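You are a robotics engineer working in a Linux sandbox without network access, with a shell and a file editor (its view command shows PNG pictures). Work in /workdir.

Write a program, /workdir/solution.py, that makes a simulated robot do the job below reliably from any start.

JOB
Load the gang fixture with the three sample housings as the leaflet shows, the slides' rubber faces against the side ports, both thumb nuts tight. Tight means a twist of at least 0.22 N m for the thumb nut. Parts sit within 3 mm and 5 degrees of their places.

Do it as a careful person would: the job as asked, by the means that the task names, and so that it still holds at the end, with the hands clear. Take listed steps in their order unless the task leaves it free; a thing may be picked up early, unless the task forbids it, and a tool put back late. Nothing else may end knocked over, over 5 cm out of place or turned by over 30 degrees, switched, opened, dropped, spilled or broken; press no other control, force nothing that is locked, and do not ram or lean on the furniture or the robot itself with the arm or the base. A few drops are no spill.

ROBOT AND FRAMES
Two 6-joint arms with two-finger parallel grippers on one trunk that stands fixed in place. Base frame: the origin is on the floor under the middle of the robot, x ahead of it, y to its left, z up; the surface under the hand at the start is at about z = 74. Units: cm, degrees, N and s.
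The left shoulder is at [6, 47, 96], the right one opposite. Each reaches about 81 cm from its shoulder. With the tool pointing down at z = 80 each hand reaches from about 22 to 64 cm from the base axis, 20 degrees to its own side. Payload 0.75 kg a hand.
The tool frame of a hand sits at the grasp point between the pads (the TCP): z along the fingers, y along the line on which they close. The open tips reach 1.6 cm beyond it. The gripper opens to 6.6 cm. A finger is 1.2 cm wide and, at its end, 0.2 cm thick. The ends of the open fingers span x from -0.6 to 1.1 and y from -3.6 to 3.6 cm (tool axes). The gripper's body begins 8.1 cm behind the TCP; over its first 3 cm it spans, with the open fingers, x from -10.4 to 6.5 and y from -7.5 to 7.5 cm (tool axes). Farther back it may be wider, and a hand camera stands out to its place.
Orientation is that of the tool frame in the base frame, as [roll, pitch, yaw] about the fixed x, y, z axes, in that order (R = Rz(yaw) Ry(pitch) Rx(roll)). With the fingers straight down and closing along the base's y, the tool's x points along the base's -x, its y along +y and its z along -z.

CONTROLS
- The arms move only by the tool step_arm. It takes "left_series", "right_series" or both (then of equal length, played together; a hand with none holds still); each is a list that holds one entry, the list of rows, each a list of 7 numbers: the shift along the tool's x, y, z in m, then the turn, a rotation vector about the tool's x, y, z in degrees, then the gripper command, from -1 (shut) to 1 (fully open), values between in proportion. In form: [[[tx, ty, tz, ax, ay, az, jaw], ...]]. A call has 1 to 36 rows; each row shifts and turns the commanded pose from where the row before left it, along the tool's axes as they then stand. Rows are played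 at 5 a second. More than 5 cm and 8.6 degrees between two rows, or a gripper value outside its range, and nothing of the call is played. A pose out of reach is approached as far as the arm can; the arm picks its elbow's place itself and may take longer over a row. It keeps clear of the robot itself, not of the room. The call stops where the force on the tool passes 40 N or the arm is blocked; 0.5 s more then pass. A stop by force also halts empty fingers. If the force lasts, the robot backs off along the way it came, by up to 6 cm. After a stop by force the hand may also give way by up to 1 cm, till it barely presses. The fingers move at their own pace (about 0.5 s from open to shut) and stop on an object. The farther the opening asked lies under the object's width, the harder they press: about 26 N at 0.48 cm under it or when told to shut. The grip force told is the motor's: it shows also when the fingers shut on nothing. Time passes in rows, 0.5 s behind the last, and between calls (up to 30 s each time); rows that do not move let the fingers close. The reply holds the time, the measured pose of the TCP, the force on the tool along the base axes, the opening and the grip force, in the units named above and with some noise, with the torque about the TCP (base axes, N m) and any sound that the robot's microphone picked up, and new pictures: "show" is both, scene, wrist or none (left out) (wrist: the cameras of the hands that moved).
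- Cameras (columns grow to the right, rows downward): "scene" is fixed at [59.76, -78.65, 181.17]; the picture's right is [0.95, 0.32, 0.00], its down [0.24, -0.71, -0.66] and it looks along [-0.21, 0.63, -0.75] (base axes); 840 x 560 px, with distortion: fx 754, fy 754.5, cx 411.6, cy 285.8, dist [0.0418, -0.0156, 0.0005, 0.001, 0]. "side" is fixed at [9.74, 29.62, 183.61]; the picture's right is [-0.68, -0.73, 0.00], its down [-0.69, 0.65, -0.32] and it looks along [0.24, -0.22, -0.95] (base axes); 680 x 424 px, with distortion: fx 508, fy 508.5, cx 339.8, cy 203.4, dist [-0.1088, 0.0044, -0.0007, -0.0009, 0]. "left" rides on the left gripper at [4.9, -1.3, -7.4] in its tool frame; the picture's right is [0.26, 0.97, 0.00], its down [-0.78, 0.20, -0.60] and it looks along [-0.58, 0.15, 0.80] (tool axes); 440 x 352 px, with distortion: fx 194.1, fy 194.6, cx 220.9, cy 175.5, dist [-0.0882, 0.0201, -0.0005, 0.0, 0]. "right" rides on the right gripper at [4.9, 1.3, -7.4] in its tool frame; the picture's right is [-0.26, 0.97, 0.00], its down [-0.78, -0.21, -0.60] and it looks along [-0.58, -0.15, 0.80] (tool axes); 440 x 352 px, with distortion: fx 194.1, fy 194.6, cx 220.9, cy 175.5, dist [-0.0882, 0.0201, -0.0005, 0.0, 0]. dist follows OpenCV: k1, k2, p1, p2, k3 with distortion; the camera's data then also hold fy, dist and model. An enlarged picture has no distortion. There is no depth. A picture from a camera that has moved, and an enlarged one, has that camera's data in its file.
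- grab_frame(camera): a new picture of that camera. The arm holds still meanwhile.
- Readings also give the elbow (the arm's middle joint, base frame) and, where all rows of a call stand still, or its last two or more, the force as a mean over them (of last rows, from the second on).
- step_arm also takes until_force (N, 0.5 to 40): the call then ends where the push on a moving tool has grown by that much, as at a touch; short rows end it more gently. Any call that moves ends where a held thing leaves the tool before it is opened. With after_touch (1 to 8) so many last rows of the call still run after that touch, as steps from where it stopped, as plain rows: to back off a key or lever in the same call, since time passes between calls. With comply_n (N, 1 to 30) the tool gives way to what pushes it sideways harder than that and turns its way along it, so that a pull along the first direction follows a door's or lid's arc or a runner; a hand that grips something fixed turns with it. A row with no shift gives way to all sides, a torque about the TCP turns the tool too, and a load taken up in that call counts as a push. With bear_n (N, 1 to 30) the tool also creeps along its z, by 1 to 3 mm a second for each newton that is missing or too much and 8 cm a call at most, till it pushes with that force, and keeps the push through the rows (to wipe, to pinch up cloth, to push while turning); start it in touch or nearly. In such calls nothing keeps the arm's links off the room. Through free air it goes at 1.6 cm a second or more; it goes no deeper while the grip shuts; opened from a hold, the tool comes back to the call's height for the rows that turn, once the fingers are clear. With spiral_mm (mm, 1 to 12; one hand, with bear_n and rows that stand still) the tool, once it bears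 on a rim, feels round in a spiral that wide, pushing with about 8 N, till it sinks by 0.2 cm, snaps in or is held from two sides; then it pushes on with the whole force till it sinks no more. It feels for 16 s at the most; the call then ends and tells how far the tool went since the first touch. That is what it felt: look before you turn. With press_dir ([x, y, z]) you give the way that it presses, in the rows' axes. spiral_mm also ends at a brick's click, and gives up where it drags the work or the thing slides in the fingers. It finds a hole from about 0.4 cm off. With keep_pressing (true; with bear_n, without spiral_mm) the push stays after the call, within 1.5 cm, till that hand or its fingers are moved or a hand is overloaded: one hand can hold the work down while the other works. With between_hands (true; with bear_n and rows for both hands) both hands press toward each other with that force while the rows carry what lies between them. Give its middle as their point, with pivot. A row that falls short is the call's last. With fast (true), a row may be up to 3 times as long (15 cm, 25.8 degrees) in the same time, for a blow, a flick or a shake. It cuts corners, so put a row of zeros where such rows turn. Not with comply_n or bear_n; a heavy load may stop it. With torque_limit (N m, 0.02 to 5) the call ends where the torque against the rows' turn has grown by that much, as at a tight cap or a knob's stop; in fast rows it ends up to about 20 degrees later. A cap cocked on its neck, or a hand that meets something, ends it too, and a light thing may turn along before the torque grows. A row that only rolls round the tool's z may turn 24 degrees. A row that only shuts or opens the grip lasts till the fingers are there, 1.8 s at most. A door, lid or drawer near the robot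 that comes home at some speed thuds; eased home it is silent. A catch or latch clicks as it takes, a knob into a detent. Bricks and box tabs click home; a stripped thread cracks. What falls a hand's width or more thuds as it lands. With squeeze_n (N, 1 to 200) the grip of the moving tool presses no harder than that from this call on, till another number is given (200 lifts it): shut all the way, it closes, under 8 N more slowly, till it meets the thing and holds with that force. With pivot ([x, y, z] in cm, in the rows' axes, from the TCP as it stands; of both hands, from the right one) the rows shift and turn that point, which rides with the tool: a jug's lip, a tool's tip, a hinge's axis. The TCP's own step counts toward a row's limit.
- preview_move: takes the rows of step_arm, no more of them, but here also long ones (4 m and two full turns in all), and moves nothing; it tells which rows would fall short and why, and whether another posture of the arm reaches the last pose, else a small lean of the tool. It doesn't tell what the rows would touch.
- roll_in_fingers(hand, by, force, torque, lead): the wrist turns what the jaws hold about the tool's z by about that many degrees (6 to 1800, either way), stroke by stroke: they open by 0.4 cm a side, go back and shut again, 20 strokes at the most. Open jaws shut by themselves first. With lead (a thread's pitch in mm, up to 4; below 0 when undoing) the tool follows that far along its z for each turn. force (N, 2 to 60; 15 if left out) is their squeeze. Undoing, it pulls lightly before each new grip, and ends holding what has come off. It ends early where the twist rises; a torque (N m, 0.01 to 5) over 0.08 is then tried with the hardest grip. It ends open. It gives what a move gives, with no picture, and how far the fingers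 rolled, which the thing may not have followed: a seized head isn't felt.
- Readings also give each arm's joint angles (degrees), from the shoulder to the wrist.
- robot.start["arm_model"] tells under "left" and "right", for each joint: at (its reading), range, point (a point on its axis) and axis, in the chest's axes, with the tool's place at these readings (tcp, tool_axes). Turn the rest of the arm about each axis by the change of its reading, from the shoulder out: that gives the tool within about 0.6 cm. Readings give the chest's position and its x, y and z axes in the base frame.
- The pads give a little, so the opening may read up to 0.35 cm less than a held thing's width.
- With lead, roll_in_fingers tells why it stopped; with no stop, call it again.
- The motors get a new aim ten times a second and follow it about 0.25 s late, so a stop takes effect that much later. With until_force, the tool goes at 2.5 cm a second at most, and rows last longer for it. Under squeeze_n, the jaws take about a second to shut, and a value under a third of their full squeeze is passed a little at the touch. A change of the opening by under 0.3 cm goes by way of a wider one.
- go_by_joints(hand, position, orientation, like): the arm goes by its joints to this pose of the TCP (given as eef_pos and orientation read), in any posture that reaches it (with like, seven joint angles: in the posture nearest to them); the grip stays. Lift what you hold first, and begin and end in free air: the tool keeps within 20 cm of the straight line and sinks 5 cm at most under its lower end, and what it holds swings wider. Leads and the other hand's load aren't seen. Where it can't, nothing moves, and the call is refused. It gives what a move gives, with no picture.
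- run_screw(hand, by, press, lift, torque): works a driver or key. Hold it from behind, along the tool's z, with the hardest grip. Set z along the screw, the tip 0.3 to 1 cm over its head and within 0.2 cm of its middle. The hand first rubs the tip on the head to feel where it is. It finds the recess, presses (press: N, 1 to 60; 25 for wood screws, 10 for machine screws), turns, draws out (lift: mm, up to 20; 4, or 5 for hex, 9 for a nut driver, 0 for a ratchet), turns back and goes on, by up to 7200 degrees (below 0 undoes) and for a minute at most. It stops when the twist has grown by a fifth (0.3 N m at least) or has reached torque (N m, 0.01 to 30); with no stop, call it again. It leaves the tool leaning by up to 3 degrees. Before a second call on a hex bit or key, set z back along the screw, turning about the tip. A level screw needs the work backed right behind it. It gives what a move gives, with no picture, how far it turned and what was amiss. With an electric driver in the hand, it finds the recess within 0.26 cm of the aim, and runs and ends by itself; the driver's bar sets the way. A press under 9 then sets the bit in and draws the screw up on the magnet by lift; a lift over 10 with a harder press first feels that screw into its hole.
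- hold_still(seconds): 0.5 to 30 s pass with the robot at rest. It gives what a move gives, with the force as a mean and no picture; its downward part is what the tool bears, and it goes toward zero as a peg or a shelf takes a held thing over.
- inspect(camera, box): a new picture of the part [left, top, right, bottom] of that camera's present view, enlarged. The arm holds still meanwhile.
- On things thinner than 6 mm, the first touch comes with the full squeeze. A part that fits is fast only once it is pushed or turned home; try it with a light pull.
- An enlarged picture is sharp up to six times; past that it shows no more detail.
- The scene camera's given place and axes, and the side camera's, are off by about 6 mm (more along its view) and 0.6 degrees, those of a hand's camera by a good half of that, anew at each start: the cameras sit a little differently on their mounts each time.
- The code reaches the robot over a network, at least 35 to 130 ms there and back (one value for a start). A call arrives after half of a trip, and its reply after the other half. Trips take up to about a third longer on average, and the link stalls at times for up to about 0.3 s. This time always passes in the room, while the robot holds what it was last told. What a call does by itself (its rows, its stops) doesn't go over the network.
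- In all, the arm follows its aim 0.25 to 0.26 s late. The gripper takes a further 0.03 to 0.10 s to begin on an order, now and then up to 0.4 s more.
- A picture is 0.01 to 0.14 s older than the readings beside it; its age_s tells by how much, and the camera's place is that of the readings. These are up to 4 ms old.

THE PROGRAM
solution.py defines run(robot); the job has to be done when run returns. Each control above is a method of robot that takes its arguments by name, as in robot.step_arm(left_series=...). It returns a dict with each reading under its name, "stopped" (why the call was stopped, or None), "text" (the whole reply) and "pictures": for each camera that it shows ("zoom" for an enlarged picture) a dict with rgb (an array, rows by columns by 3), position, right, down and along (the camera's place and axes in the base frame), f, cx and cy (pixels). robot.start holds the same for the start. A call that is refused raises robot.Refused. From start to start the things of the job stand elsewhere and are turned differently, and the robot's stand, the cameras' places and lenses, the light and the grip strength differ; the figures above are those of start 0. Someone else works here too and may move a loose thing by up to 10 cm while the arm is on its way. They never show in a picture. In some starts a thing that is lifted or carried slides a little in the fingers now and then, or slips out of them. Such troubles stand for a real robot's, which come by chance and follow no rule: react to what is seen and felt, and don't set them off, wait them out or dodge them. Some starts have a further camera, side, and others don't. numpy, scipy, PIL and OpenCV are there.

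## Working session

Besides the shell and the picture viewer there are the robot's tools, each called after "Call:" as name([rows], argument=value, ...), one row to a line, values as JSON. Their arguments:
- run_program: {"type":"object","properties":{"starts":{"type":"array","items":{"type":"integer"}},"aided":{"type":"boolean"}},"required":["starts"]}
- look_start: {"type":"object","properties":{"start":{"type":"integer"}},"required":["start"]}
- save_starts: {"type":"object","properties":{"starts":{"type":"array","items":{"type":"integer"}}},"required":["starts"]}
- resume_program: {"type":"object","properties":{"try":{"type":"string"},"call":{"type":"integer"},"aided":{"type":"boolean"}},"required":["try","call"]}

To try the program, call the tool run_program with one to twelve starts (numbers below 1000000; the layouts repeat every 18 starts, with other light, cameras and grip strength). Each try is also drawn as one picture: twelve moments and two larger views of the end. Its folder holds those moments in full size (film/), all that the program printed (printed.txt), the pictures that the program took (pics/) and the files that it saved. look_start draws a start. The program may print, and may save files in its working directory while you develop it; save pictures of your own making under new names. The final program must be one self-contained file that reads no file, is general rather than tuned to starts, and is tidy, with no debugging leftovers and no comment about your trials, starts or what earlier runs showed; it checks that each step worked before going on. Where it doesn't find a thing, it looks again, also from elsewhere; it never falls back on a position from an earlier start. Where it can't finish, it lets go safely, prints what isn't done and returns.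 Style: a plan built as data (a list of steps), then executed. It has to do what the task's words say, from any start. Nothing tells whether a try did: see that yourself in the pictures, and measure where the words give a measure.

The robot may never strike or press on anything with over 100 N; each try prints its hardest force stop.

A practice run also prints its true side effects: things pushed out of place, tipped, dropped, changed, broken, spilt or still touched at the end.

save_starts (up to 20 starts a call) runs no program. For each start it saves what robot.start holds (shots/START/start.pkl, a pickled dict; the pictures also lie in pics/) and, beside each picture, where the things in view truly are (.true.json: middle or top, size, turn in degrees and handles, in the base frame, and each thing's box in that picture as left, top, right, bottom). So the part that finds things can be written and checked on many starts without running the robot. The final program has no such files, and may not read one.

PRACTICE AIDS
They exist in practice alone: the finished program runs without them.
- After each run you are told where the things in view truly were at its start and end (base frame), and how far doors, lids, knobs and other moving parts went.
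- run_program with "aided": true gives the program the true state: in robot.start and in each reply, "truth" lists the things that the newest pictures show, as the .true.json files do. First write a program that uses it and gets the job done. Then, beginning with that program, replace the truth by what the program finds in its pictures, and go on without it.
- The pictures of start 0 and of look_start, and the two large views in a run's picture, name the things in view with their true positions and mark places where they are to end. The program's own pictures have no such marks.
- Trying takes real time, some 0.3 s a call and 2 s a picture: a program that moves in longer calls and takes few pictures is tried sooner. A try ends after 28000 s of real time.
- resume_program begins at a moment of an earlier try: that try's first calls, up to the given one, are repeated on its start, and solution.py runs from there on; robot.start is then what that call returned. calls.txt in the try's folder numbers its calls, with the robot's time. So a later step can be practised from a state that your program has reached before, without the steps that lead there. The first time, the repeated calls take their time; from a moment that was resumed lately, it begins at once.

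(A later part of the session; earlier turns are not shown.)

```bash
cd /workdir && cat src/i_moves.py src/k_job.py
```

```text
# ---------------------------------------------------------------- seats, and the way of a thing to its seat

class Seat:
    """A place for a thing, on the fixture or on the thing in another seat.

    entry is how high the thing is when it begins to enter, and marks are its points that have to be in line then.
    lead is how far toward +x it had best go on the lower, middle and upper part of its way down, and lean
    by how many degrees its foot is best swung that way for the last slot.
    """

    def __init__(self, name, kind, offset, entry, under=None, marks=((0, 0, 0),), lead=(0, 0, 0), lean=0):
        self.name, self.kind, self.offset, self.entry, self.under = name, kind, pose(offset), entry, under
        self.marks, self.lead, self.lean = np.array(marks, float), lead, lean
        self.entered, self.thing = 1.9 if kind is SLIDE else min(0.77, entry - 0.05), None

    @property
    def T(self):
        if self.under is None:
            return self.offset
        return (self.under.thing or self.under).T @ self.offset

    def way(self, tool, height):
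        """The pose of the tool, given as it will be in the end, when the thing is still so high over its place."""
        tool = shifted(tool, np.interp(height, (4.5, 6.5, 8.6), self.lead) * X + height * UP)
        lean = self.lean * np.interp(height, (0.6, 1.8, 3.2, 4.2), (0, -1, -1, 0))
        return twisted(tool, np.r_[0, 0, 0, lean * Y], apply(self.T, self.entry * UP))

    def next_nudge(self, nudge, height, attempt):
        """How far to aim off after a thing has stuck. A slide's height tells on what: side port, back wall or guides."""
        if self.kind is not SLIDE:
            return 0.12 * np.array([0 * X, X, -X, Y, -Y, 0 * X, 0 * X])[attempt]
        if height > 4.8:
            return nudge + 0.22 * np.sign(height - 6.9) * X
        return nudge * X + Y * (height > 3.2) * (-nudge[1] if nudge[1] > 0 else 0.25 - nudge[1])


def fixture_seats():
    seats = []
    for name, y in zip(("left", "middle", "right"), NESTS):
        nest = Seat(f"{name} housing", HOUSING, (-1.5, y, FLOOR), 1.75, marks=(-4 * X, 6 * X), lead=(-0.1,) * 3)
        port = Seat(f"{name} sleeve", SLEEVE, PORT - 0.84 * UP, 0.84, nest)
        seats += [nest, Seat(f"{name} slide", SLIDE, (6.65, y, FLOOR), 8.95, lead=(-0.1, 0.1, 0.4), lean=3), port,
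                  Seat(f"{name} nipple", NIPPLE, 0.64 * UP, 1.21, port)]
    seats.append(Seat("bar", BAR, (PORT_X, 0, PLATE + 11.03), 2.25, marks=np.outer(STUDS, Y)))
    seats += [Seat(f"{name} nut", NUT, (PORT_X, y, STUD_TOP - 0.2), 0.2) for name, y in zip(("left", "right"), STUDS)]
    return {seat.name: seat for seat in seats}


class Stop:
    """Where a thing may be brought, a seat or a place on the table, and what its further way would cost.

    With a sweep, the thing is not let go of there, but drawn that far over the table as a rake.
    At a makeshift stop it will not stay as it is put.
    """

    def __init__(self, T, seat=None, onward=0.0, sweep=None, makeshift=False):
        self.T, self.seat, self.onward, self.sweep, self.makeshift = T, seat, onward, sweep, makeshift
        self.rise = 0.7 + (seat.entry if seat else 2.5 * (T[2, 3] > 0.3))


def stop_costs(hand, kind, grips, stops, terrain):
    """The cost of each grip at each stop, with the thing turned in the best of its equal ways; the table's edge adds to it."""
    poses, rises = np.array([stop.T for stop in stops]), np.array([stop.rise for stop in stops])
    costs = grip_costs(hand, kind, grips, poses, rises, terrain).min(1)
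    swept = [k for k, stop in enumerate(stops) if stop.sweep is not None]
    for share in (0.5, 1) if swept else ():
        further = shifted(poses[swept], [share * stops[k].sweep for k in swept])
        costs[swept] = np.maximum(costs[swept], grip_costs(hand, kind, grips, further, rises[swept], terrain).min(1))
    topple = 4 * abs(poses[:, 0, 0]) * (kind is SLIDE)
    costs += 0.25 * np.maximum(TABLE_EDGE + 8 + topple - (poses @ np.r_[kind.shape.middle, 1])[:, 0], 0)[:, None]
    return np.where(np.outer([bool(stop.seat) for stop in stops], [grip.loose for grip in grips]), np.inf, costs)


def rake_stops(hands, thing, terrain, later):
    """Ways to push a thing over the table, with an upright slide, to or toward where it can be gripped now or later."""
    kind, middle, stops = thing.kind, thing.middle * (X + Y), []
    outline, foot = (thing.corners - middle) * (X + Y), grid([[-1, -2.6], [1.1, 2.7]], 0.4)
    ways = (circle(36) * np.arange(2, 27, 3)[:, None, None]).reshape(-1, 3)
    ways = ways[terrain.gaps(pose(middle + np.linspace(0 * ways, ways, 24)), 0.6 * outline, 0)[0].min(0) > -0.05]
    if not len(ways):
        return []
    rest = kind.rests[1] if kind is NIPPLE else shifted(thing.T, -middle)
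    apart, outcomes = np.linalg.norm(ways[:, None] - ways, axis=2), []
    for yaw in (0,) if kind.small and rest[2, 2] ** 2 > 0.9 else (0, 60, 120):
        ends = [Stop(T) for T in pose(middle + ways, rot_z(yaw)) @ rest]
        costs = np.min([stop_costs(hand, kind, kind.grips, ends, each).min(1) for hand in hands for each in (terrain, later)], 0)
        outcomes.append(np.minimum(costs, 6 + (np.minimum(costs, 99) + 0.7 * apart).min(1)))
    near = apart < np.minimum(3.3, 0.5 * np.linalg.norm(ways, axis=1, keepdims=True))
    for way, cost in zip(ways, near @ np.mean(outcomes, 0) / near.sum(1)):
        for skew, aside, flip in box_corners(both_ways(0, 10, 20), both_ways(0, 0.7, 1.3), (0, 180)):
            R = rot_z(heading(way) + skew)
            T = pose(middle + R @ [(outline @ R[:, 0]).min() - 1.3, aside, 0], R @ rot_z(flip))
            level = max(0.7, 0.12 - terrain.gaps(shifted(T, np.linspace(0 * way, way, 24)), foot, 0)[0].min())
            adrift = abs(0.7 * np.radians(skew) * norm(way) + aside)
            if adrift < 2 and level < min(PLATE + 0.3, thing.corners[:, 2].max() - 0.5):
                narrow = terrain.gaps(shifted(T, (PLATE + 0.3) * UP), foot, 1)[0] < 0
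                onward = 2 * cost + 0.15 * norm(way) + abs(aside) + adrift ** 2 + 4 * (level - 0.7) + 3 * narrow
                stops.append(Stop(shifted(T, level * UP), onward=onward, sweep=way + 0.7 * unit(way)))
    return sorted(stops, key=lambda stop: stop.onward)[:900]


def table_stops(kind, things, terrain):
    """Free places for such things to stand upright, or, if one of them does not, also to lie on their side."""
    fallen = any(thing.T[2, 2] < 0.9 for thing in things)
    rests = kind.rests[:1] + [rest for rest in kind.rests[1:3] if fallen and abs(rest[2, 2]) < 0.5]
    return [Stop(T) for rest in rests for T in free_places(kind, rest, terrain, 900 // max(len(kind.symmetries), 2))]


def slanted_rests(thing):
    """Poses for a held thing just over the table, with the hand more upright than at its rests; the steadiest first."""
    kind, shape, found = thing.kind, gripper(0, round(thing.grip.width + PLAY, 1)), []
    for rest, slant in product(kind.rests, (0, 5, 10, 20, 35, 60, 180)):
        along = rest[:3, :3] @ thing.grip.T[:3, 2]
        slant = min(slant, angle_between(along, -UP))
        T = twisted(rest, np.r_[0, 0, 0, slant * unit(np.cross(along, -UP) + 1e-9)], np.zeros(3))
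        own = apply(T, kind.shape.corners)[:, 2].min()
        low = min(own, apply(T @ thing.grip.T, shape.corners)[:, 2].min(), apply(T @ thing.grip.T, shape.body)[:, 2].min() - 0.5)
        found.append((slant + 10 * (own - low) + 12 * (rest[2, 2] < 0.99), shifted(T, -low * UP)))
    return [T for _, T in sorted(found, key=SCORE)]


def rate_stops(hands, kind, goals, relays, terrain):
    """Work out what it costs to get from each relay stop, by further ones if need be, to one of the goals."""
    stops = goals + relays
    costs = np.hstack([stop_costs(hand, kind, kind.grips, stops, terrain) for hand in hands])
    tolls = np.array([6 + 2 * (kind is SLIDE and not stop.seat) for stop in relays])
    onward = np.r_[[stop.onward for stop in goals], tolls * np.inf]
    for _ in range(3):
        onward[len(goals):] = tolls + (costs + (costs + onward[:, None]).min(0)).min(1)[len(goals):]
    for stop, cost in zip(stops, onward):
        stop.onward = cost
    return [stop for stop in stops if np.isfinite(stop.onward)]


class Carry:
    """The easiest way for a hand to bring a thing to one of these stops."""

    def __init__(self, hand, thing, stops, terrain):
        self.hand, self.thing, self.cost, kind = hand, thing, np.inf, thing.kind
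        if thing.held is None:
            costs = partial(grip_costs, hand, kind, poses=[thing.T], rises=[Stop(thing.T, thing.seat).rise], terrain=terrain)
            grips, first = kind.grips, costs(kind.grips)[0]
            if np.isinf(first).all() and thing.mishaps < 3 and not thing.seat:
                grips, first = kind.odd_grips, costs(kind.odd_grips)[0]
            first += np.random.default_rng(thing.mishaps).uniform(0, thing.mishaps, first.shape)
        else:
            grips, first = [thing.grip], np.array([[0 if hand.load is thing else np.inf]])
        usable = [g for g in np.argsort(first.min(0))[:len(kind.grips)] if np.isfinite(first[:, g]).any()]
        if usable and stops:
            costs = stop_costs(hand, kind, [grips[g].settled for g in usable], stops, terrain)
            costs += first.min(0)[usable] + [[stop.onward] for stop in stops]
            stop, g = np.unravel_index(costs.argmin(), costs.shape)
            self.cost, self.stop, self.grip = costs.min(), stops[stop], grips[usable[g]]
            self.pick = thing.T @ kind.symmetries[first[:, usable[g]].argmin()] @ self.grip.T
            last = grip_costs(hand, kind, [self.grip.settled], [self.stop.T], [self.stop.rise], terrain)
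            self.target = self.stop.T @ kind.symmetries[last.argmin()]


# ---------------------------------------------------------------- the job

ORDER = [HOUSING, SLIDE, SLEEVE, NIPPLE, BAR, NUT]


class Loader(Handler):
    """Does the steps of the job. A step that meets with trouble can be begun again."""

    def __init__(self, robot):
        super().__init__(robot)
        self.robot, self.seats, self.due = robot, fixture_seats(), []

    def loads(self):
        return [hand.load for hand in self.hands if hand.load]

    def easiest(self, things, stops):
        """The easiest carry of one of these things to one of these stops; None if there is none."""
        terrains = [self.terrain([thing]) for thing in things]
        carries = [Carry(hand, thing, stops, terrain) for thing, terrain in zip(things, terrains) for hand in self.hands]
        return min((carry for carry in carries if np.isfinite(carry.cost)), key=lambda carry: carry.cost, default=None)

    def plan_carry(self, things, goals):
        """The first carry on the easiest way of one of these things to one of the goals."""
        kind, seat = things[0].kind, goals[0].seat
        carry = self.easiest(things, goals)
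        if carry and carry.cost < 9 + goals[0].onward:
            return carry
        spare = [Stop(other.T, other) for other in self.seats.values()
                 if seat and not kind.small and other.kind is kind and other is not seat and not other.thing]
        for group in [things] + [[thing] for thing in things if len(things) > 1]:
            terrain = self.terrain(group if len(group) == 1 else ())
            carry = self.easiest(group, rate_stops(self.hands, kind, goals, spare + table_stops(kind, group, terrain), terrain))
            if carry:
                return carry
        return self.makeshift(things[0])

    def makeshift(self, thing):
        """A carry that at least gets a thing out of the hand and onto the table; None if it is not in a hand."""
        terrain = self.terrain([thing])
        for rest in slanted_rests(thing) if thing.held is not None else ():
            carry = self.easiest([thing], [Stop(T, makeshift=True) for T in free_places(thing.kind, rest, terrain, 150)])
            if carry:
                return carry
        return None

    def move(self, carry):
        log("   carry", carry.hand.side, carry.thing.kind.name, carry.thing.T[:3, 3], "to", carry.stop.seat and carry.stop.seat.name, carry.target[:3, 3], "sweep", carry.stop.sweep, "tilt", round(angle_between(carry.grip.T[:3, 2], -UP)), "yaw", round(heading(carry.grip.T[:3, 1])), "w", carry.grip.width, "cost", float(carry.cost), "t", carry.hand.reply["t"])
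        if carry.thing.held is None:
            self.pick(carry)
        self.put(carry)

    def terrain_at_turn(self, thing):
        """What will stand in the way when it is a thing's turn to be loaded."""
        before = ORDER[:ORDER.index(thing.kind)]
        loaded = sum((seat.kind.shape.bulk.at(seat.T) for seat in self.seats.values() if seat.kind in before), self.room())
        return Terrain(self.bulk([thing] + [other for other in self.things if other.kind in before]) + loaded)

    def set_out(self, thing):
        """Put a thing on the table where it is easy to take to a seat; says whether there is a way to."""
        goals = [Stop(seat.T, seat) for seat in self.seats.values() if seat.kind is thing.kind]
        places = table_stops(thing.kind, [thing], self.terrain([thing]))
        rated = rate_stops(self.hands, thing.kind, goals, places, self.terrain_at_turn(thing))
        carry = self.easiest([thing], rated[len(goals):]) or self.makeshift(thing)
        if carry:
            self.move(carry)
        return bool(carry)

    def rake(self, thing):
        """Push a thing that no hand can grip to where one can; says whether there is a way to."""
        goals = rake_stops(self.hands, thing, self.terrain([thing]), self.terrain_at_turn(thing)) if thing.kind.size < 12 else []
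        for goal in goals:
            goal.onward += self.random.uniform(0, 2 * thing.mishaps)
        thing.mishaps += bool(goals)
        slides = [slide for slide in self.all(SLIDE) if slide is not thing and slide.T[2, 2] > 0.9]
        slides = [slide for slide in slides if not slide.seat] or slides
        for _ in range(4):
            carry = self.plan_carry(slides, goals) if goals and slides else None
            if carry is None:
                return False
            slides, thing.missing = [carry.thing], carry.stop.sweep is not None
            self.move(carry)
            if thing.missing:
                thing.T, thing.mishaps = shifted(thing.T, carry.stop.sweep), 0
                self.recover()
                return True
        return False

    def fetch(self, *kinds):
        """Set out, within easy reach, those things that the loaded fixture would be in the way of."""
        things = self.loads() + [thing for kind in kinds for thing in self.all(kind) if thing.held is None]
        for thing in things * 5:
            if thing in things:
                later = self.terrain_at_turn(thing)
                cost = min(stop_costs(hand, thing.kind, thing.kind.grips, [Stop(thing.T)], later).min() for hand in self.hands)
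                if thing.held is None and cost < (2.2 if thing.kind is BAR else 5) or self.set_out(thing):
                    things.remove(thing)
                else:
                    self.rake(thing)

    def stand_up(self, slide):
        """Stand a fallen slide on the table, and see where its rubber is."""
        for _ in range(4):
            if slide.held is None and abs(slide.T[2, 2]) > 0.9:
                return self.look_for_rubber(slide)
            carry = self.plan_carry([slide], [Stop(T) for T in free_places(SLIDE, pose(), self.terrain([slide]), 400)])
            if carry is None:
                break
            self.move(carry)
        raise Trouble("no way to stand a slide up")

    def fill(self, seat):
        """Bring a thing to a seat, or, if none can be gripped, at least within reach."""
        things = self.loads() or [thing for thing in self.all(seat.kind) if not (thing.seat and thing.seat.thing is thing)]
        if things[0].kind is not seat.kind:
            return self.set_out(things[0])
        for thing in things:
            if thing.kind is SLIDE and thing.surety < Thing.SURE:
                self.stand_up(thing)
        for _ in range(5):
            carry = self.plan_carry(things, [Stop(seat.T, seat)])
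            if carry is None:
                if any(self.rake(thing) for thing in things if thing.held is None):
                    return
                if self.loads():
                    raise Trouble(f"no way to put the {seat.kind.name} down")
                raise min(things, key=lambda thing: thing.T[2, 2]).lost("cannot be gripped where it seems to be")
            things = [carry.thing]
            self.move(carry)
            if seat.thing:
                return

    def load(self, name):
        """Fill the seat of that name, after any earlier one that has been emptied."""
        if self.seats[name] not in self.due:
            self.due.append(self.seats[name])
        for _ in range(6):
            empty = [seat for seat in self.due if not seat.thing]
            if not empty:
                return
            self.fill(empty[0])
        raise Trouble(f"the {name} is not in its seat")

    def tighten(self, name):
        """Turn a nut till, in a slow stroke from a new grip, it takes the full torque at once; see that it is down."""
        self.load(name)
        nut = self.seats[name].thing
        hand, angle = nut.wrench.hand, Wrench.SLOW
        hand.opening = hand.OPEN
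        self.hover(hand, nut.wrench.tool, 4.0)
        for _ in range(20):
            turned = self.turn_nut(nut, angle)
            if turned < 30 and angle == Wrench.SLOW:
                break
            angle = 2 * Wrench.SPAN if turned > angle - 10 else Wrench.SLOW
        else:
            raise nut.lost("does not get tight")
        self.leave_nut(nut)
        descent = self.nut_descent(nut)
        log("      descent", descent)
        if descent is not None and descent < 0.3:
            nut.wrench.turns = 0.0
        if nut.wrench.turns < 4:
            raise Trouble(f"the {name} binds")
        print(f"The {name} takes {Wrench.TORQUE} N m after {nut.wrench.turns:.1f} turns.")

    def calibrate_hand(self, number):
        self.calibrate(self.hands[number])

    def park(self):
        for hand in self.hands:
            self.travel_alone(hand, hand.rest)

    def back_off(self, hand):
        """Let go of what is not the hand's load, and rise clear of all things."""
        hand.relax()
        if hand.load and not hand.holds():
            hand.load.T = hand.tool @ hand.load.held
            print(hand.load.lost("has left the fingers"))
            hand.load = None
        if not hand.load and hand.opening == 0:
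            hand.set_opening(min(hand.width + PLAY, hand.OPEN))
        gap = self.terrain([hand.load]).gaps(hand.tool, hand.outline(), 1)[0]
        if gap < 1:
            self.rise(hand, hand.tool, min(max(-gap, 1.5), 10))

    def recover(self):
        for hand in self.hands:
            self.back_off(hand)
        for thing in self.things:
            if thing.missing:
                for load in self.loads():
                    self.set_out(load)
                seats = [seat for seat in self.due if seat.kind is thing.kind and not seat.thing]
                self.search(thing, seats)
                for seat in seats:
                    off = thing.T[:3, 3] - seat.T[:3, 3]
                    if norm(off[:2]) < 1 and off[2] > -1.4:
                        thing.seat, seat.thing = seat, (thing if thing.wrench and off[2] < 0 else None)

    def do(self, step, *arguments):
        """Do a step of the plan, and say whether it worked in the end. A fit or a plan that cannot be computed is trouble too."""
        troubles = 0
        while troubles < 11:
            try:
                if troubles:
                    self.recover()
                step(self, *arguments)
                return True
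            except (Trouble, self.robot.Refused, ValueError, cv2.error) as trouble:
                print(f"{step.__name__}: {trouble}")
                troubles += getattr(trouble, "weight", 1)
        return False

    def give_up(self):
        """Put down what the hands hold, and take them out of the way."""
        for thing in self.loads():
            carry = self.makeshift(thing)
            if carry:
                self.hover(carry.hand, carry.target @ inverse(thing.held), 4.0)
                self.set_down(carry.hand, carry.target)
        self.park()


PLAN = [
    (Loader.calibrate_hand, 0), (Loader.calibrate_hand, 1), (Loader.survey,),
    (Loader.fetch, BAR), (Loader.fetch, SLEEVE, NIPPLE), (Loader.fetch, NUT),
    *[(Loader.load, f"{place} housing") for place in ("right", "middle", "left")],
    *[(Loader.load, f"{place} slide") for place in ("middle", "left", "right")],
    *[(Loader.load, f"{place} sleeve") for place in ("left", "middle", "right")],
    *[(Loader.load, f"{place} nipple") for place in ("left", "middle", "right")],
    (Loader.load, "bar"), (Loader.load, "right nut"), (Loader.load, "left nut"),
    *[(Loader.tighten, f"{place} nut") for place in ("left", "right", "left", "right")],
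    (Loader.park,),
]


def run(robot):
    loader = Loader(robot)
    for number, step in enumerate(PLAN):
        if not loader.do(*step):
            for thing in loader.things:
                thing.missing = False
            loader.do(Loader.give_up)
            print("Not done:", "; ".join(" ".join([step.__name__, *map(str, what)]) for step, *what in PLAN[number:]))
            return
    print("The fixture is loaded and both nuts are tight.")
```

```bash
cd /workdir && cat src/j_skills.py
```

```text
# ---------------------------------------------------------------- picking up and putting down

# How far off a thing may lie, as a twist: first as a rule, then after a mishap.
ON_TABLE = [(0.3, 0.3, 0.12, 0.25, 0.25, 2), (0.8, 0.8, 0.2, 0.5, 0.5, 6)]
IN_FINGERS = [(0.15, 0.08, 0.15, 0.3, 0.4, 0.8), (0.5, 0.15, 0.5, 1.2, 1.0, 1.6)]
JUST_PUT = [(0.2, 0.2, 0.15, 0.7, 0.7, 1.5), (0.5, 0.3, 0.5, 4, 7, 2)]
PERCHED = [(0.2, 0.2, 0.2, 1.0, 1.0, 1.5), (0.45, 0.45, 0.5, 4, 4, 2)]
IN_SLOT = [(0.2, 0.2, 0.2, 0.5, 0.6, 1), (0.3, 0.3, 1.5, 0.8, 1.5, 1)]
ON_STUD = [(0.15, 0.15, 0.4, 0.8, 0.8, 1)]
ON_FIXTURE = [(0.15, 0.15, 0.1, 0.2, 0.2, 0.25), (0.4, 0.4, 0.25, 0.25, 0.25, 0.3)]


def above(hand, T, height, spare=0.5):
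    """A tool pose above T, drawn in toward the shoulder where the joints haven't so many degrees to spare."""
    inward, shifts = unit((apply(hand.base(), hand.shoulder) - T[:3, 3]) * (X + Y)), np.arange(0, 6, 0.3)
    poses = shifted(T, height * UP + np.outer(shifts, inward))
    left = hand.joints(poses)[1]
    return poses[(10 * np.minimum(left, 0.5) + np.minimum(left, spare) - 3 * shifts).argmax()]


def displacement(kind, A, B):
    """How far, in cm and degrees, a thing in pose B lies from pose A."""
    turns = [norm(turn_of(R.T @ B[:3, :3])) for R in (A @ kind.symmetries)[:, :3, :3]]
    angle = angle_between(A[:3, 2], B[:3, 2]) if len(turns) > 2 else min(turns)
    return norm(apply(A, kind.shape.middle) - apply(B, kind.shape.middle)), angle


class Wrench:
    """A hand as it stands to turn one nut: with its fingertips clear of the bar, and its wrist turned back."""

    LEVEL, SPAN, SLOW, TORQUE = STUD_TOP + 0.58, 165, 110, 0.3

    def __init__(self, hand, tool):
        self.hand, self.turns = hand, 0.0
        self.tool = tool @ pose(R=rot_z(-self.SPAN - hand.joints(tool)[0][5]))

    def stroke(self, end):
        """Turn the wrist to this reading, or till the torque rises; gives the angle that it has turned."""
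        hand, begin = self.hand, self.hand.q[5]
        try:
            hand.roll(end, 36, torque_limit=self.TORQUE)
        except Trouble as trouble:
            if "torque" not in str(trouble):
                raise
        finally:
            self.turns += (hand.q[5] - begin) / 360
        log("      stroke", hand.q[5] - begin, self.turns, hand.tool[:3, 3], hand.reply[hand.side + "_ft_torque"][2], hand.width, hand.reply["stopped"] and "STOP")
        return hand.q[5] - begin


class Handler(Bench):
    """Picks things up and puts them down, by sight."""

    def close_up(self, hand, points):
        """A new picture, enlarged on these points."""
        view = hand.snap((points[:, None] + box_corners(*[(-0.5, 0.5)] * 3)).reshape(-1, 3))
        view.focus = (points.min(0) + points.max(0)) / 2
        if hand.load:
            hand.load.T = hand.tool @ hand.load.held
        return view

    def right_way_round(self, thing, view, expected):
        """The pose expected of a small thing or, if the pictures so far speak against that, the one turned end over end."""
        shape = thing.kind.shape
        radii = np.linalg.norm(shape.corners[:, :2], axis=1)
        poses = expected, expected @ end_over(2 * shape.corners[radii > 0.97 * radii.max(), 2].mean())
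        this, other = (fit_shape([view], shape, T, [0.3, 0.3, 0.3, 3, 3, 3], tries=100).share for T in poses)
        log("      ends", thing.surety, this, other)
        evidence = thing.surety + (this - other) * (max(this, other) > 0.5)
        thing.surety = abs(evidence)
        return poses[int(evidence < 0)]

    def locate(self, thing, view, spreads, expected, shape=None):
        """The fit of a thing in a picture, near to the pose expected; None if there is no good one."""
        centre, axes, hunt, sure = view.focus, np.eye(6), hunt_shape, 0.73
        self.expose([view], [thing])
        if thing.kind.small and thing.surety < Thing.SURE:
            expected = self.right_way_round(thing, view, expected)
        if thing.held is not None:
            tool = view.hand.tool
            centre, axes = apply(tool, thing.grip.pad), np.kron(np.eye(2), tool[:3, :3])
            hunt, sure = partial(swing_shape, turns=np.outer(SWINGS, tool[:3, 1])), sure + (thing.kind is SLIDE)
        elif spreads is PERCHED:
            hunt = swing_shape
        near, *far = [axes * np.square(deviations) @ axes.T for deviations in spreads]
        task = [view], shape or thing.kind.shape, expected
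        fit = fit_shape(*task, near, centre, tries=100).tempered(view)
        log("      look", view.number, thing.kind.name, 0, twist_between(expected, fit.T, centre), fit.share, int(fit.count), float(fit.surprise()))
        if far and (fit.share < sure or fit.surprise() > 10):
            other = hunt(*task, *far, centre).tempered(view)
            log("      look", view.number, thing.kind.name, 1, twist_between(expected, other.T, centre), other.share, int(other.count), float(other.surprise()))
            if other.merit > fit.merit + (max(0.08 * fit.count, 14) if fit.surprise() < 10 else -0.04 * fit.count):
                fit = other
        view.fitted = thing.kind.name, expected, fit.T, view.blockers
        if len(thing.kind.symmetries) > 2:
            fit.T = fit.T @ pose(R=rot_z(-heading((inverse(expected) @ fit.T)[:, 0])))
        if fit.share > max(0.45, thing.kind.small * (0.62 - 0.05 * thing.blurs)) and fit.count > 20:
            return fit
        thing.blurs += 1
        return None

    def confirm(self, hand, thing):
        """See exactly where a thing lies."""
        spreads = PERCHED if thing.kind.small and thing.middle[2] > 4.5 else ON_TABLE
        view = self.close_up(hand, thing.corners)
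        seen = self.locate(thing, view, spreads, thing.T)
        if not seen:
            raise thing.lost("is not where it was")
        if thing.kind is BAR and max(displacement(BAR, thing.T, seen.T)[0], abs(lengthwise_shift(BAR, seen.T, view))) > 1.3:
            raise thing.lost("has been shifted")
        turned, thing.T = seen.T[:3, 2] @ thing.T[:3, 2] < 0, seen.T
        if turned:
            raise Trouble(f"a {thing.kind.name} lies the other way round")

    def hover(self, hand, T, height):
        """Go to above a pose and clear of all around it, with the elbow well bent: the camera's place is known best so."""
        terrain, points = self.terrain([hand.load]), hand.outline()
        ways = np.array([np.linspace(above(hand, T, lift, 11), above(hand, T, lift - 1), 8) for lift in height + np.arange(9)])
        clear = terrain.gaps(ways, points, 1)[0].min(1) > 0
        if not clear[0]: log("      hover higher", clear.argmax(), clear.any())
        self.travel(hand, hand.joints(ways[clear.argmax(), 0])[0])

    def rise(self, hand, T, clear):
        """Go straight up from T till clear, and some way on."""
        hand.glide(shifted(T, clear * UP), np.zeros(3), 1.2)
        hand.glide(above(hand, T, clear + 2.5, 9), np.zeros(3), 2.0)

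    def line_up(self, hand, T, marks, tolerance):
        """Bring these points of the tool to where they lie in pose T. Sticky joints follow best on the way down."""
        tip = marks.mean(0)
        miss = hand.miss(T, tip)
        if norm(miss[:2]) > 0.5 and miss[2] < -2.4:
            hand.glide(above(hand, T, -miss[2] - 0.9), tip, 1.5)
        for _ in range(5):
            hand.glide(above(hand, T, 1.0), tip, 1.2)
            hand.sink(T, tip)
            misses = hand.miss(T, marks)
            log("      line up", misses.ravel())
            if np.linalg.norm(misses[:, :2], axis=1).max() < tolerance and abs(misses[:, 2].mean()) < 0.2 + tolerance / 2:
                break

    def pick(self, carry):
        """Grip a thing and lift it."""
        hand, thing, grip = carry.hand, carry.thing, carry.grip
        thing.T, hand.opening = carry.pick @ inverse(grip.T), grip.width + PLAY
        self.hover(hand, carry.pick, max(4.5, thing.corners[:, 2].max() + 3 - carry.pick[2, 3]))
        self.confirm(hand, thing)
        tool, aside, thing.mishaps = thing.T @ grip.T, grip.standoff * thing.T[:3, 2], thing.mishaps + 1
        self.line_up(hand, shifted(tool, aside), grip.pad[None], 0.22)
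        if grip.standoff:
            hand.glide(tool, grip.pad, 0.3, free=False)
        hand.set_opening(0.0)
        log("      width", hand.width, grip.width, hand.miss(tool, grip.pad))
        if abs(hand.width - grip.width + 0.1) > 0.4:
            hand.set_opening(grip.width + PLAY)
            raise thing.lost("was missed")
        clear = Stop(thing.T, thing.seat).rise
        if thing.seat:
            thing.seat.thing = thing.seat = None
        hand.load, thing.grip, thing.mishaps = thing, grip.settled, 0
        thing.held = shifted(inverse(thing.grip.T), hand.miss(tool, grip.pad) @ hand.tool[:3, :3] * [1, 0, 1])
        self.rise(hand, tool, clear)

    def check_hold(self, hand, leeway=1.0):
        """See how the thing lies in the fingers. Unless that is about as planned, the way on has to be planned anew."""
        thing = hand.load
        thing.T = hand.tool @ thing.held
        if not hand.holds():
            raise Trouble(f"the fingers have shut on the {thing.kind.name}")
        view = self.close_up(hand, thing.corners)
        seen = self.locate(thing, view, IN_FINGERS, thing.T)
        if seen:
            thing.T, thing.held = seen.T, inverse(hand.tool) @ seen.T
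            off, angle = displacement(thing.kind, inverse(thing.grip.T), thing.held)
            if off > 0.55 * leeway or angle > 5 * leeway:
                thing.grip, thing.mishaps = thing.grip.changed(inverse(thing.held), angle > 12), thing.mishaps + 1
                raise Trouble(f"the {thing.kind.name} has slid in the fingers")
        elif not thing.grip.loose:
            thing.grip = thing.grip.changed(thing.grip.T, True)
            raise Trouble(f"the {thing.kind.name} is not seen in the fingers")

    def look_at_seat(self, hand, seat, error):
        """A picture of a seat, and how the hand's reckoning displaces things there: as given, unless it shows that."""
        size = 3.0 if seat.under or seat.kind is NUT else 9.0
        around = box_corners((-size, size), (-size, size), (0, size))
        view = self.close_up(hand, (apply(seat.T, seat.marks)[:, None] + around).reshape(-1, 3))
        seen = self.locate(self.things[0], view, ON_FIXTURE, pose())
        error = seen.T if seen and seen.count > 45 else error
        if seat.under:
            base = seat.under.thing
            seen = self.locate(base, view, ON_FIXTURE[:1], error @ base.T, PORT_RIM if base.kind is HOUSING else None)
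            error = seen.T @ inverse(base.T) if seen and seen.count > 45 else error
        return view, error

    def lower(self, hand, seat, tool, tip):
        """Lower the hand toward this pose, a little at a time, as far as it goes; gives the height that is left."""
        height, step, unloaded = -hand.miss(tool, tip)[2], 0.9, hand.upthrust
        while height > 0.1 and step < 1.8:
            level, last = seat.way(tool, height), height
            if norm(hand.miss(level, tip)) > 0.17 and step < 1 and not (seat.lean and height < 3.2):
                hand.glide(level, tip, 0.6, free=False)
                log("      trim", hand.miss(tool, tip))
            hand.glide(seat.way(tool, max(height, 0.5) - step), tip, 0.6, free=height > 5.5)
            height = -hand.miss(tool, tip)[2]
            log("      insert", step, hand.miss(tool, tip), hand.reply[hand.side + "_contact_force"])
            step = 0.9 if height < last - 0.2 else step + 0.4
            if hand.upthrust > unloaded + 4.5 and (step > 1 or height < seat.entered):
                break
        return height

    def rub(self, hand, seat, tool, tip, radii, aim):
        """Go round in circles with a light push, till the thing has sunk to the height aimed at; gives its height."""
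        for offset in np.vstack([radius * circle(6) for radius in radii]):
            height = -hand.miss(tool, tip)[2]
            log("      rub", offset, hand.miss(tool, tip), hand.reply[hand.side + "_contact_force"])
            if height <= aim:
                break
            hand.glide(shifted(tool, offset + (height - 0.4) * UP), tip, 0.3, free=False)
        return self.lower(hand, seat, tool, tip)

    def insert(self, hand, seat, target):
        """Lower the thing in the hand into its seat at this pose; gives the height at which it stuck, if any.

        A slide that sticks at its last and narrowest slot is lifted a little and tried with other turns.
        """
        thing = hand.load
        tool, marks = target @ inverse(thing.held), apply(thing.held, seat.marks)
        tip = marks.mean(0)
        self.line_up(hand, seat.way(tool, seat.entry + 0.35), marks, 0.1 + 0.05 * (len(marks) > 1))
        height = self.lower(hand, seat, tool, tip)
        for lean, yaw in ((0.7, 1.7), (1.4, -1.7), (2.1, 3.4), (2.8, -3.4)):
            if seat.lean and seat.entered < height < 3.2:
                log("      peck", lean, yaw)
                turned = twisted(tool, np.r_[0, 0, 0, 0, -lean, yaw], apply(target, seat.entry * UP))
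                hand.glide(seat.way(turned, 3.3), tip, 0.6, free=False)
                height = self.lower(hand, seat, turned, tip)
        if seat.kind is BAR and height > seat.entered:
            height = self.rub(hand, seat, tool, tip, (0.3, 0.55, 0.8, 0.8), seat.entered)
        if seat.kind is SLEEVE and height > 0.4:
            height = self.rub(hand, seat, tool, tip, (0.12, 0.25, 0.35), 0.3)
        if height <= seat.entered:
            return None
        hand.relax()
        self.rise(hand, tool, seat.entry + 0.7)
        return height

    def let_go(self, hand):
        thing = hand.load
        hand.relax()
        hand.set_opening(thing.grip.width + PLAY)
        thing.T, thing.held, thing.mishaps, hand.load = hand.tool @ thing.held, None, 0, None
        self.rise(hand, hand.tool, max(2.0, thing.corners[:, 2].max() + 0.5 - hand.tool[2, 3]))

    def set_down(self, hand, target):
        """Put the thing in the hand on the table. The place counts as blocked unless it gets there."""
        thing = hand.load
        tool, foot = target @ inverse(thing.held), thing.held[:3, 3]
        self.things.append(Thing(BLOCKED, pose(apply(target, thing.kind.shape.middle) * (X + Y))))
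        self.line_up(hand, shifted(tool, 0.5 * UP), foot[None], 0.5)
        for depth in (0.15, 0.45, 0.8):
            hand.glide(shifted(tool, -depth * UP), foot, 0.4, free=False)
            log("      set down", hand.miss(tool, foot))
            if hand.miss(tool, foot)[2] > -0.15:
                break
        if hand.miss(tool, foot)[2] < -0.6:
            raise Trouble(f"the {thing.kind.name} has met something")
        self.things.pop()
        self.let_go(hand)
        thing.T = target

    def sweep(self, hand, stop):
        """Lower the slide in the hand to just over the table, and draw it along."""
        tool, foot = stop.T @ inverse(hand.load.held), hand.load.held[:3, 3]
        self.line_up(hand, shifted(tool, 3.3 * UP), foot[None], 0.3)
        hand.sink(tool, foot)
        for share in (0.3, 0.65, 1):
            hand.glide(shifted(tool, share * stop.sweep), foot, 0.35)
            log("      sweep", hand.miss(shifted(tool, share * stop.sweep), foot))
        hand.glide(shifted(tool, stop.sweep - 0.6 * unit(stop.sweep)), foot, 0.35)
        self.rise(hand, hand.tool, 3.5)

    def check_seated(self, hand, thing, seat, target, error):
        """See whether a thing that was let go of sits in its seat; in doubt, with a second look."""
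        hand.set_opening(hand.OPEN)
        for look in range(2):
            if look:
                self.hover(hand, hand.tool, 3.0)
            thing.T, thing.seat = target, seat
            view, error = self.look_at_seat(hand, seat, error)
            if thing.kind is SLIDE:
                view = self.close_up(hand, apply(target, box_corners((-1, 1), (-2.5, 2.5), (7, 13.5))))
            spreads = PERCHED if thing.kind.small else IN_SLOT if thing.kind is SLIDE else JUST_PUT
            seen = self.locate(thing, view, spreads, error @ target)
            if seen:
                thing.T = inverse(error) @ seen.T
                off, angle = displacement(thing.kind, target, thing.T)
                log("      put off", off, angle)
                if off < 0.3 + 0.05 * seat.entry and angle < min(5, 45 / thing.kind.size):
                    thing.T, thing.surety, seat.thing = seat.T, Thing.SURE, thing
                    return
        if not seen:
            raise thing.lost("is not where it was put")

    def peek(self, hand, tool):
        """How far a hand must stand back from over a seat to see it past the small thing that it holds."""
        back, ray = -unit(tool[:3, 0] * (X + Y)), tool[:3, :3] @ (hand.load.held - hand.mount)[:3, 3]
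        return back * max(0, 3.0 + 3.5 * (ray @ back) / ray[2]) * hand.load.kind.small

    def put(self, carry):
        """Bring the thing in the hand to its stop."""
        hand, thing, stop, seat = carry.hand, carry.thing, carry.stop, carry.stop.seat
        nudge = np.zeros(3)
        for attempt in range(7):
            tool = carry.target @ inverse(thing.held)
            back = self.peek(hand, tool) * bool(seat)
            self.hover(hand, shifted(tool, back), stop.rise + 2.8)
            self.check_hold(hand, 1 + thing.mishaps * (seat is None and stop.sweep is None))
            if stop.sweep is not None:
                return self.sweep(hand, stop)
            if seat is None:
                self.set_down(hand, carry.target)
                if stop.makeshift:
                    raise thing.lost("had to be let go of aslant")
                return self.confirm(hand, thing)
            error = self.look_at_seat(hand, seat, pose())[1]
            target = shifted(error @ carry.target, nudge)
            height = self.insert(hand, seat, target)
            if height:
                nudge = seat.next_nudge(nudge, height, attempt)
            elif seat.kind is not NUT:
                if seat.kind is SLIDE:
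                    self.check_hold(hand, 2.5)
                self.let_go(hand)
                return self.check_seated(hand, thing, seat, carry.target, error)
            elif self.start_thread(hand, seat, target):
                return self.run_down(thing)
        thing.grip.cost += 4
        thing.grip = thing.grip.changed(thing.grip.T, True)
        raise Trouble(f"the {seat.name} does not go in")

    def start_thread(self, hand, seat, target):
        """Press the nut in the hand on its stud and turn it; says whether it has stayed down on the thread."""
        nut, tool, begin = hand.load, target @ inverse(hand.load.held), hand.aim[5]
        nut.wrench = Wrench(hand, pose(target[:3, 3] * (X + Y) + Wrench.LEVEL * UP, tool[:3, :3]) @ pose(-nut.grip.pad))
        for press in (0.6, 1.1, 1.6):
            hand.relax(press)
            nut.wrench.turns = 0.0
            nut.wrench.stroke(Wrench.SPAN)
            miss = hand.miss(tool, nut.held[:3, 3])
            log("      thread", press, miss, hand.upthrust)
            aside = norm(miss[:2]) > 0.42
            if miss[2] > -0.2 and not aside:
                hand.relax()
                nut.T, nut.held, hand.load, nut.seat, seat.thing = seat.T, None, None, seat, nut
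                return True
            hand.roll(begin - 10, 16)
            if aside:
                break
        hand.relax()
        self.rise(hand, tool, 1.0)
        return False

    def run_down(self, nut):
        """Turn a nut most of the way down its stud."""
        while nut.wrench.turns < 4.4:
            if self.turn_nut(nut, 2 * Wrench.SPAN) < 2 * Wrench.SPAN - 10:
                raise Trouble(f"the {nut.seat.name} binds")
        self.leave_nut(nut)

    def turn_nut(self, nut, angle):
        """Grip a nut anew and turn it by up to this angle, at first with a light push; gives how far it went."""
        wrench, hand = nut.wrench, nut.wrench.hand
        hand.set_opening(hand.OPEN)
        hand.roll(-Wrench.SPAN, 16)
        for change in (0, -0.3, -0.3, 0.9):
            wrench.tool = shifted(wrench.tool, change * UP)
            tool = shifted(wrench.tool, -0.035 * min(wrench.turns, 7) * UP)
            for _ in range(4):
                miss = hand.miss(tool, nut.grip.pad)
                if norm(miss[:2]) < 0.22 and abs(miss[2]) < 0.24:
                    break
                self.line_up(hand, tool, nut.grip.pad[None], 0.22)
            hand.set_opening(0.0)
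            if abs(hand.width - nut.grip.width) < 0.4:
                hand.relax(0.5 * (wrench.turns < 2))
                return wrench.stroke(angle - Wrench.SPAN)
            log("      nut width", hand.width, miss)
            hand.set_opening(hand.OPEN)
        raise nut.lost("is not on its stud")

    def leave_nut(self, nut):
        hand = nut.wrench.hand
        hand.set_opening(hand.OPEN)
        self.rise(hand, hand.tool, 2.0)

    def nut_descent(self, nut):
        """How far down its stud a picture shows a nut to be; None if it does not show that."""
        view, error = self.look_at_seat(nut.wrench.hand, nut.seat, pose())
        seen = self.locate(nut, view, ON_STUD, error @ shifted(nut.seat.T, -0.4 * UP))
        return seen and (nut.seat.T - inverse(error) @ seen.T)[2, 3]
```

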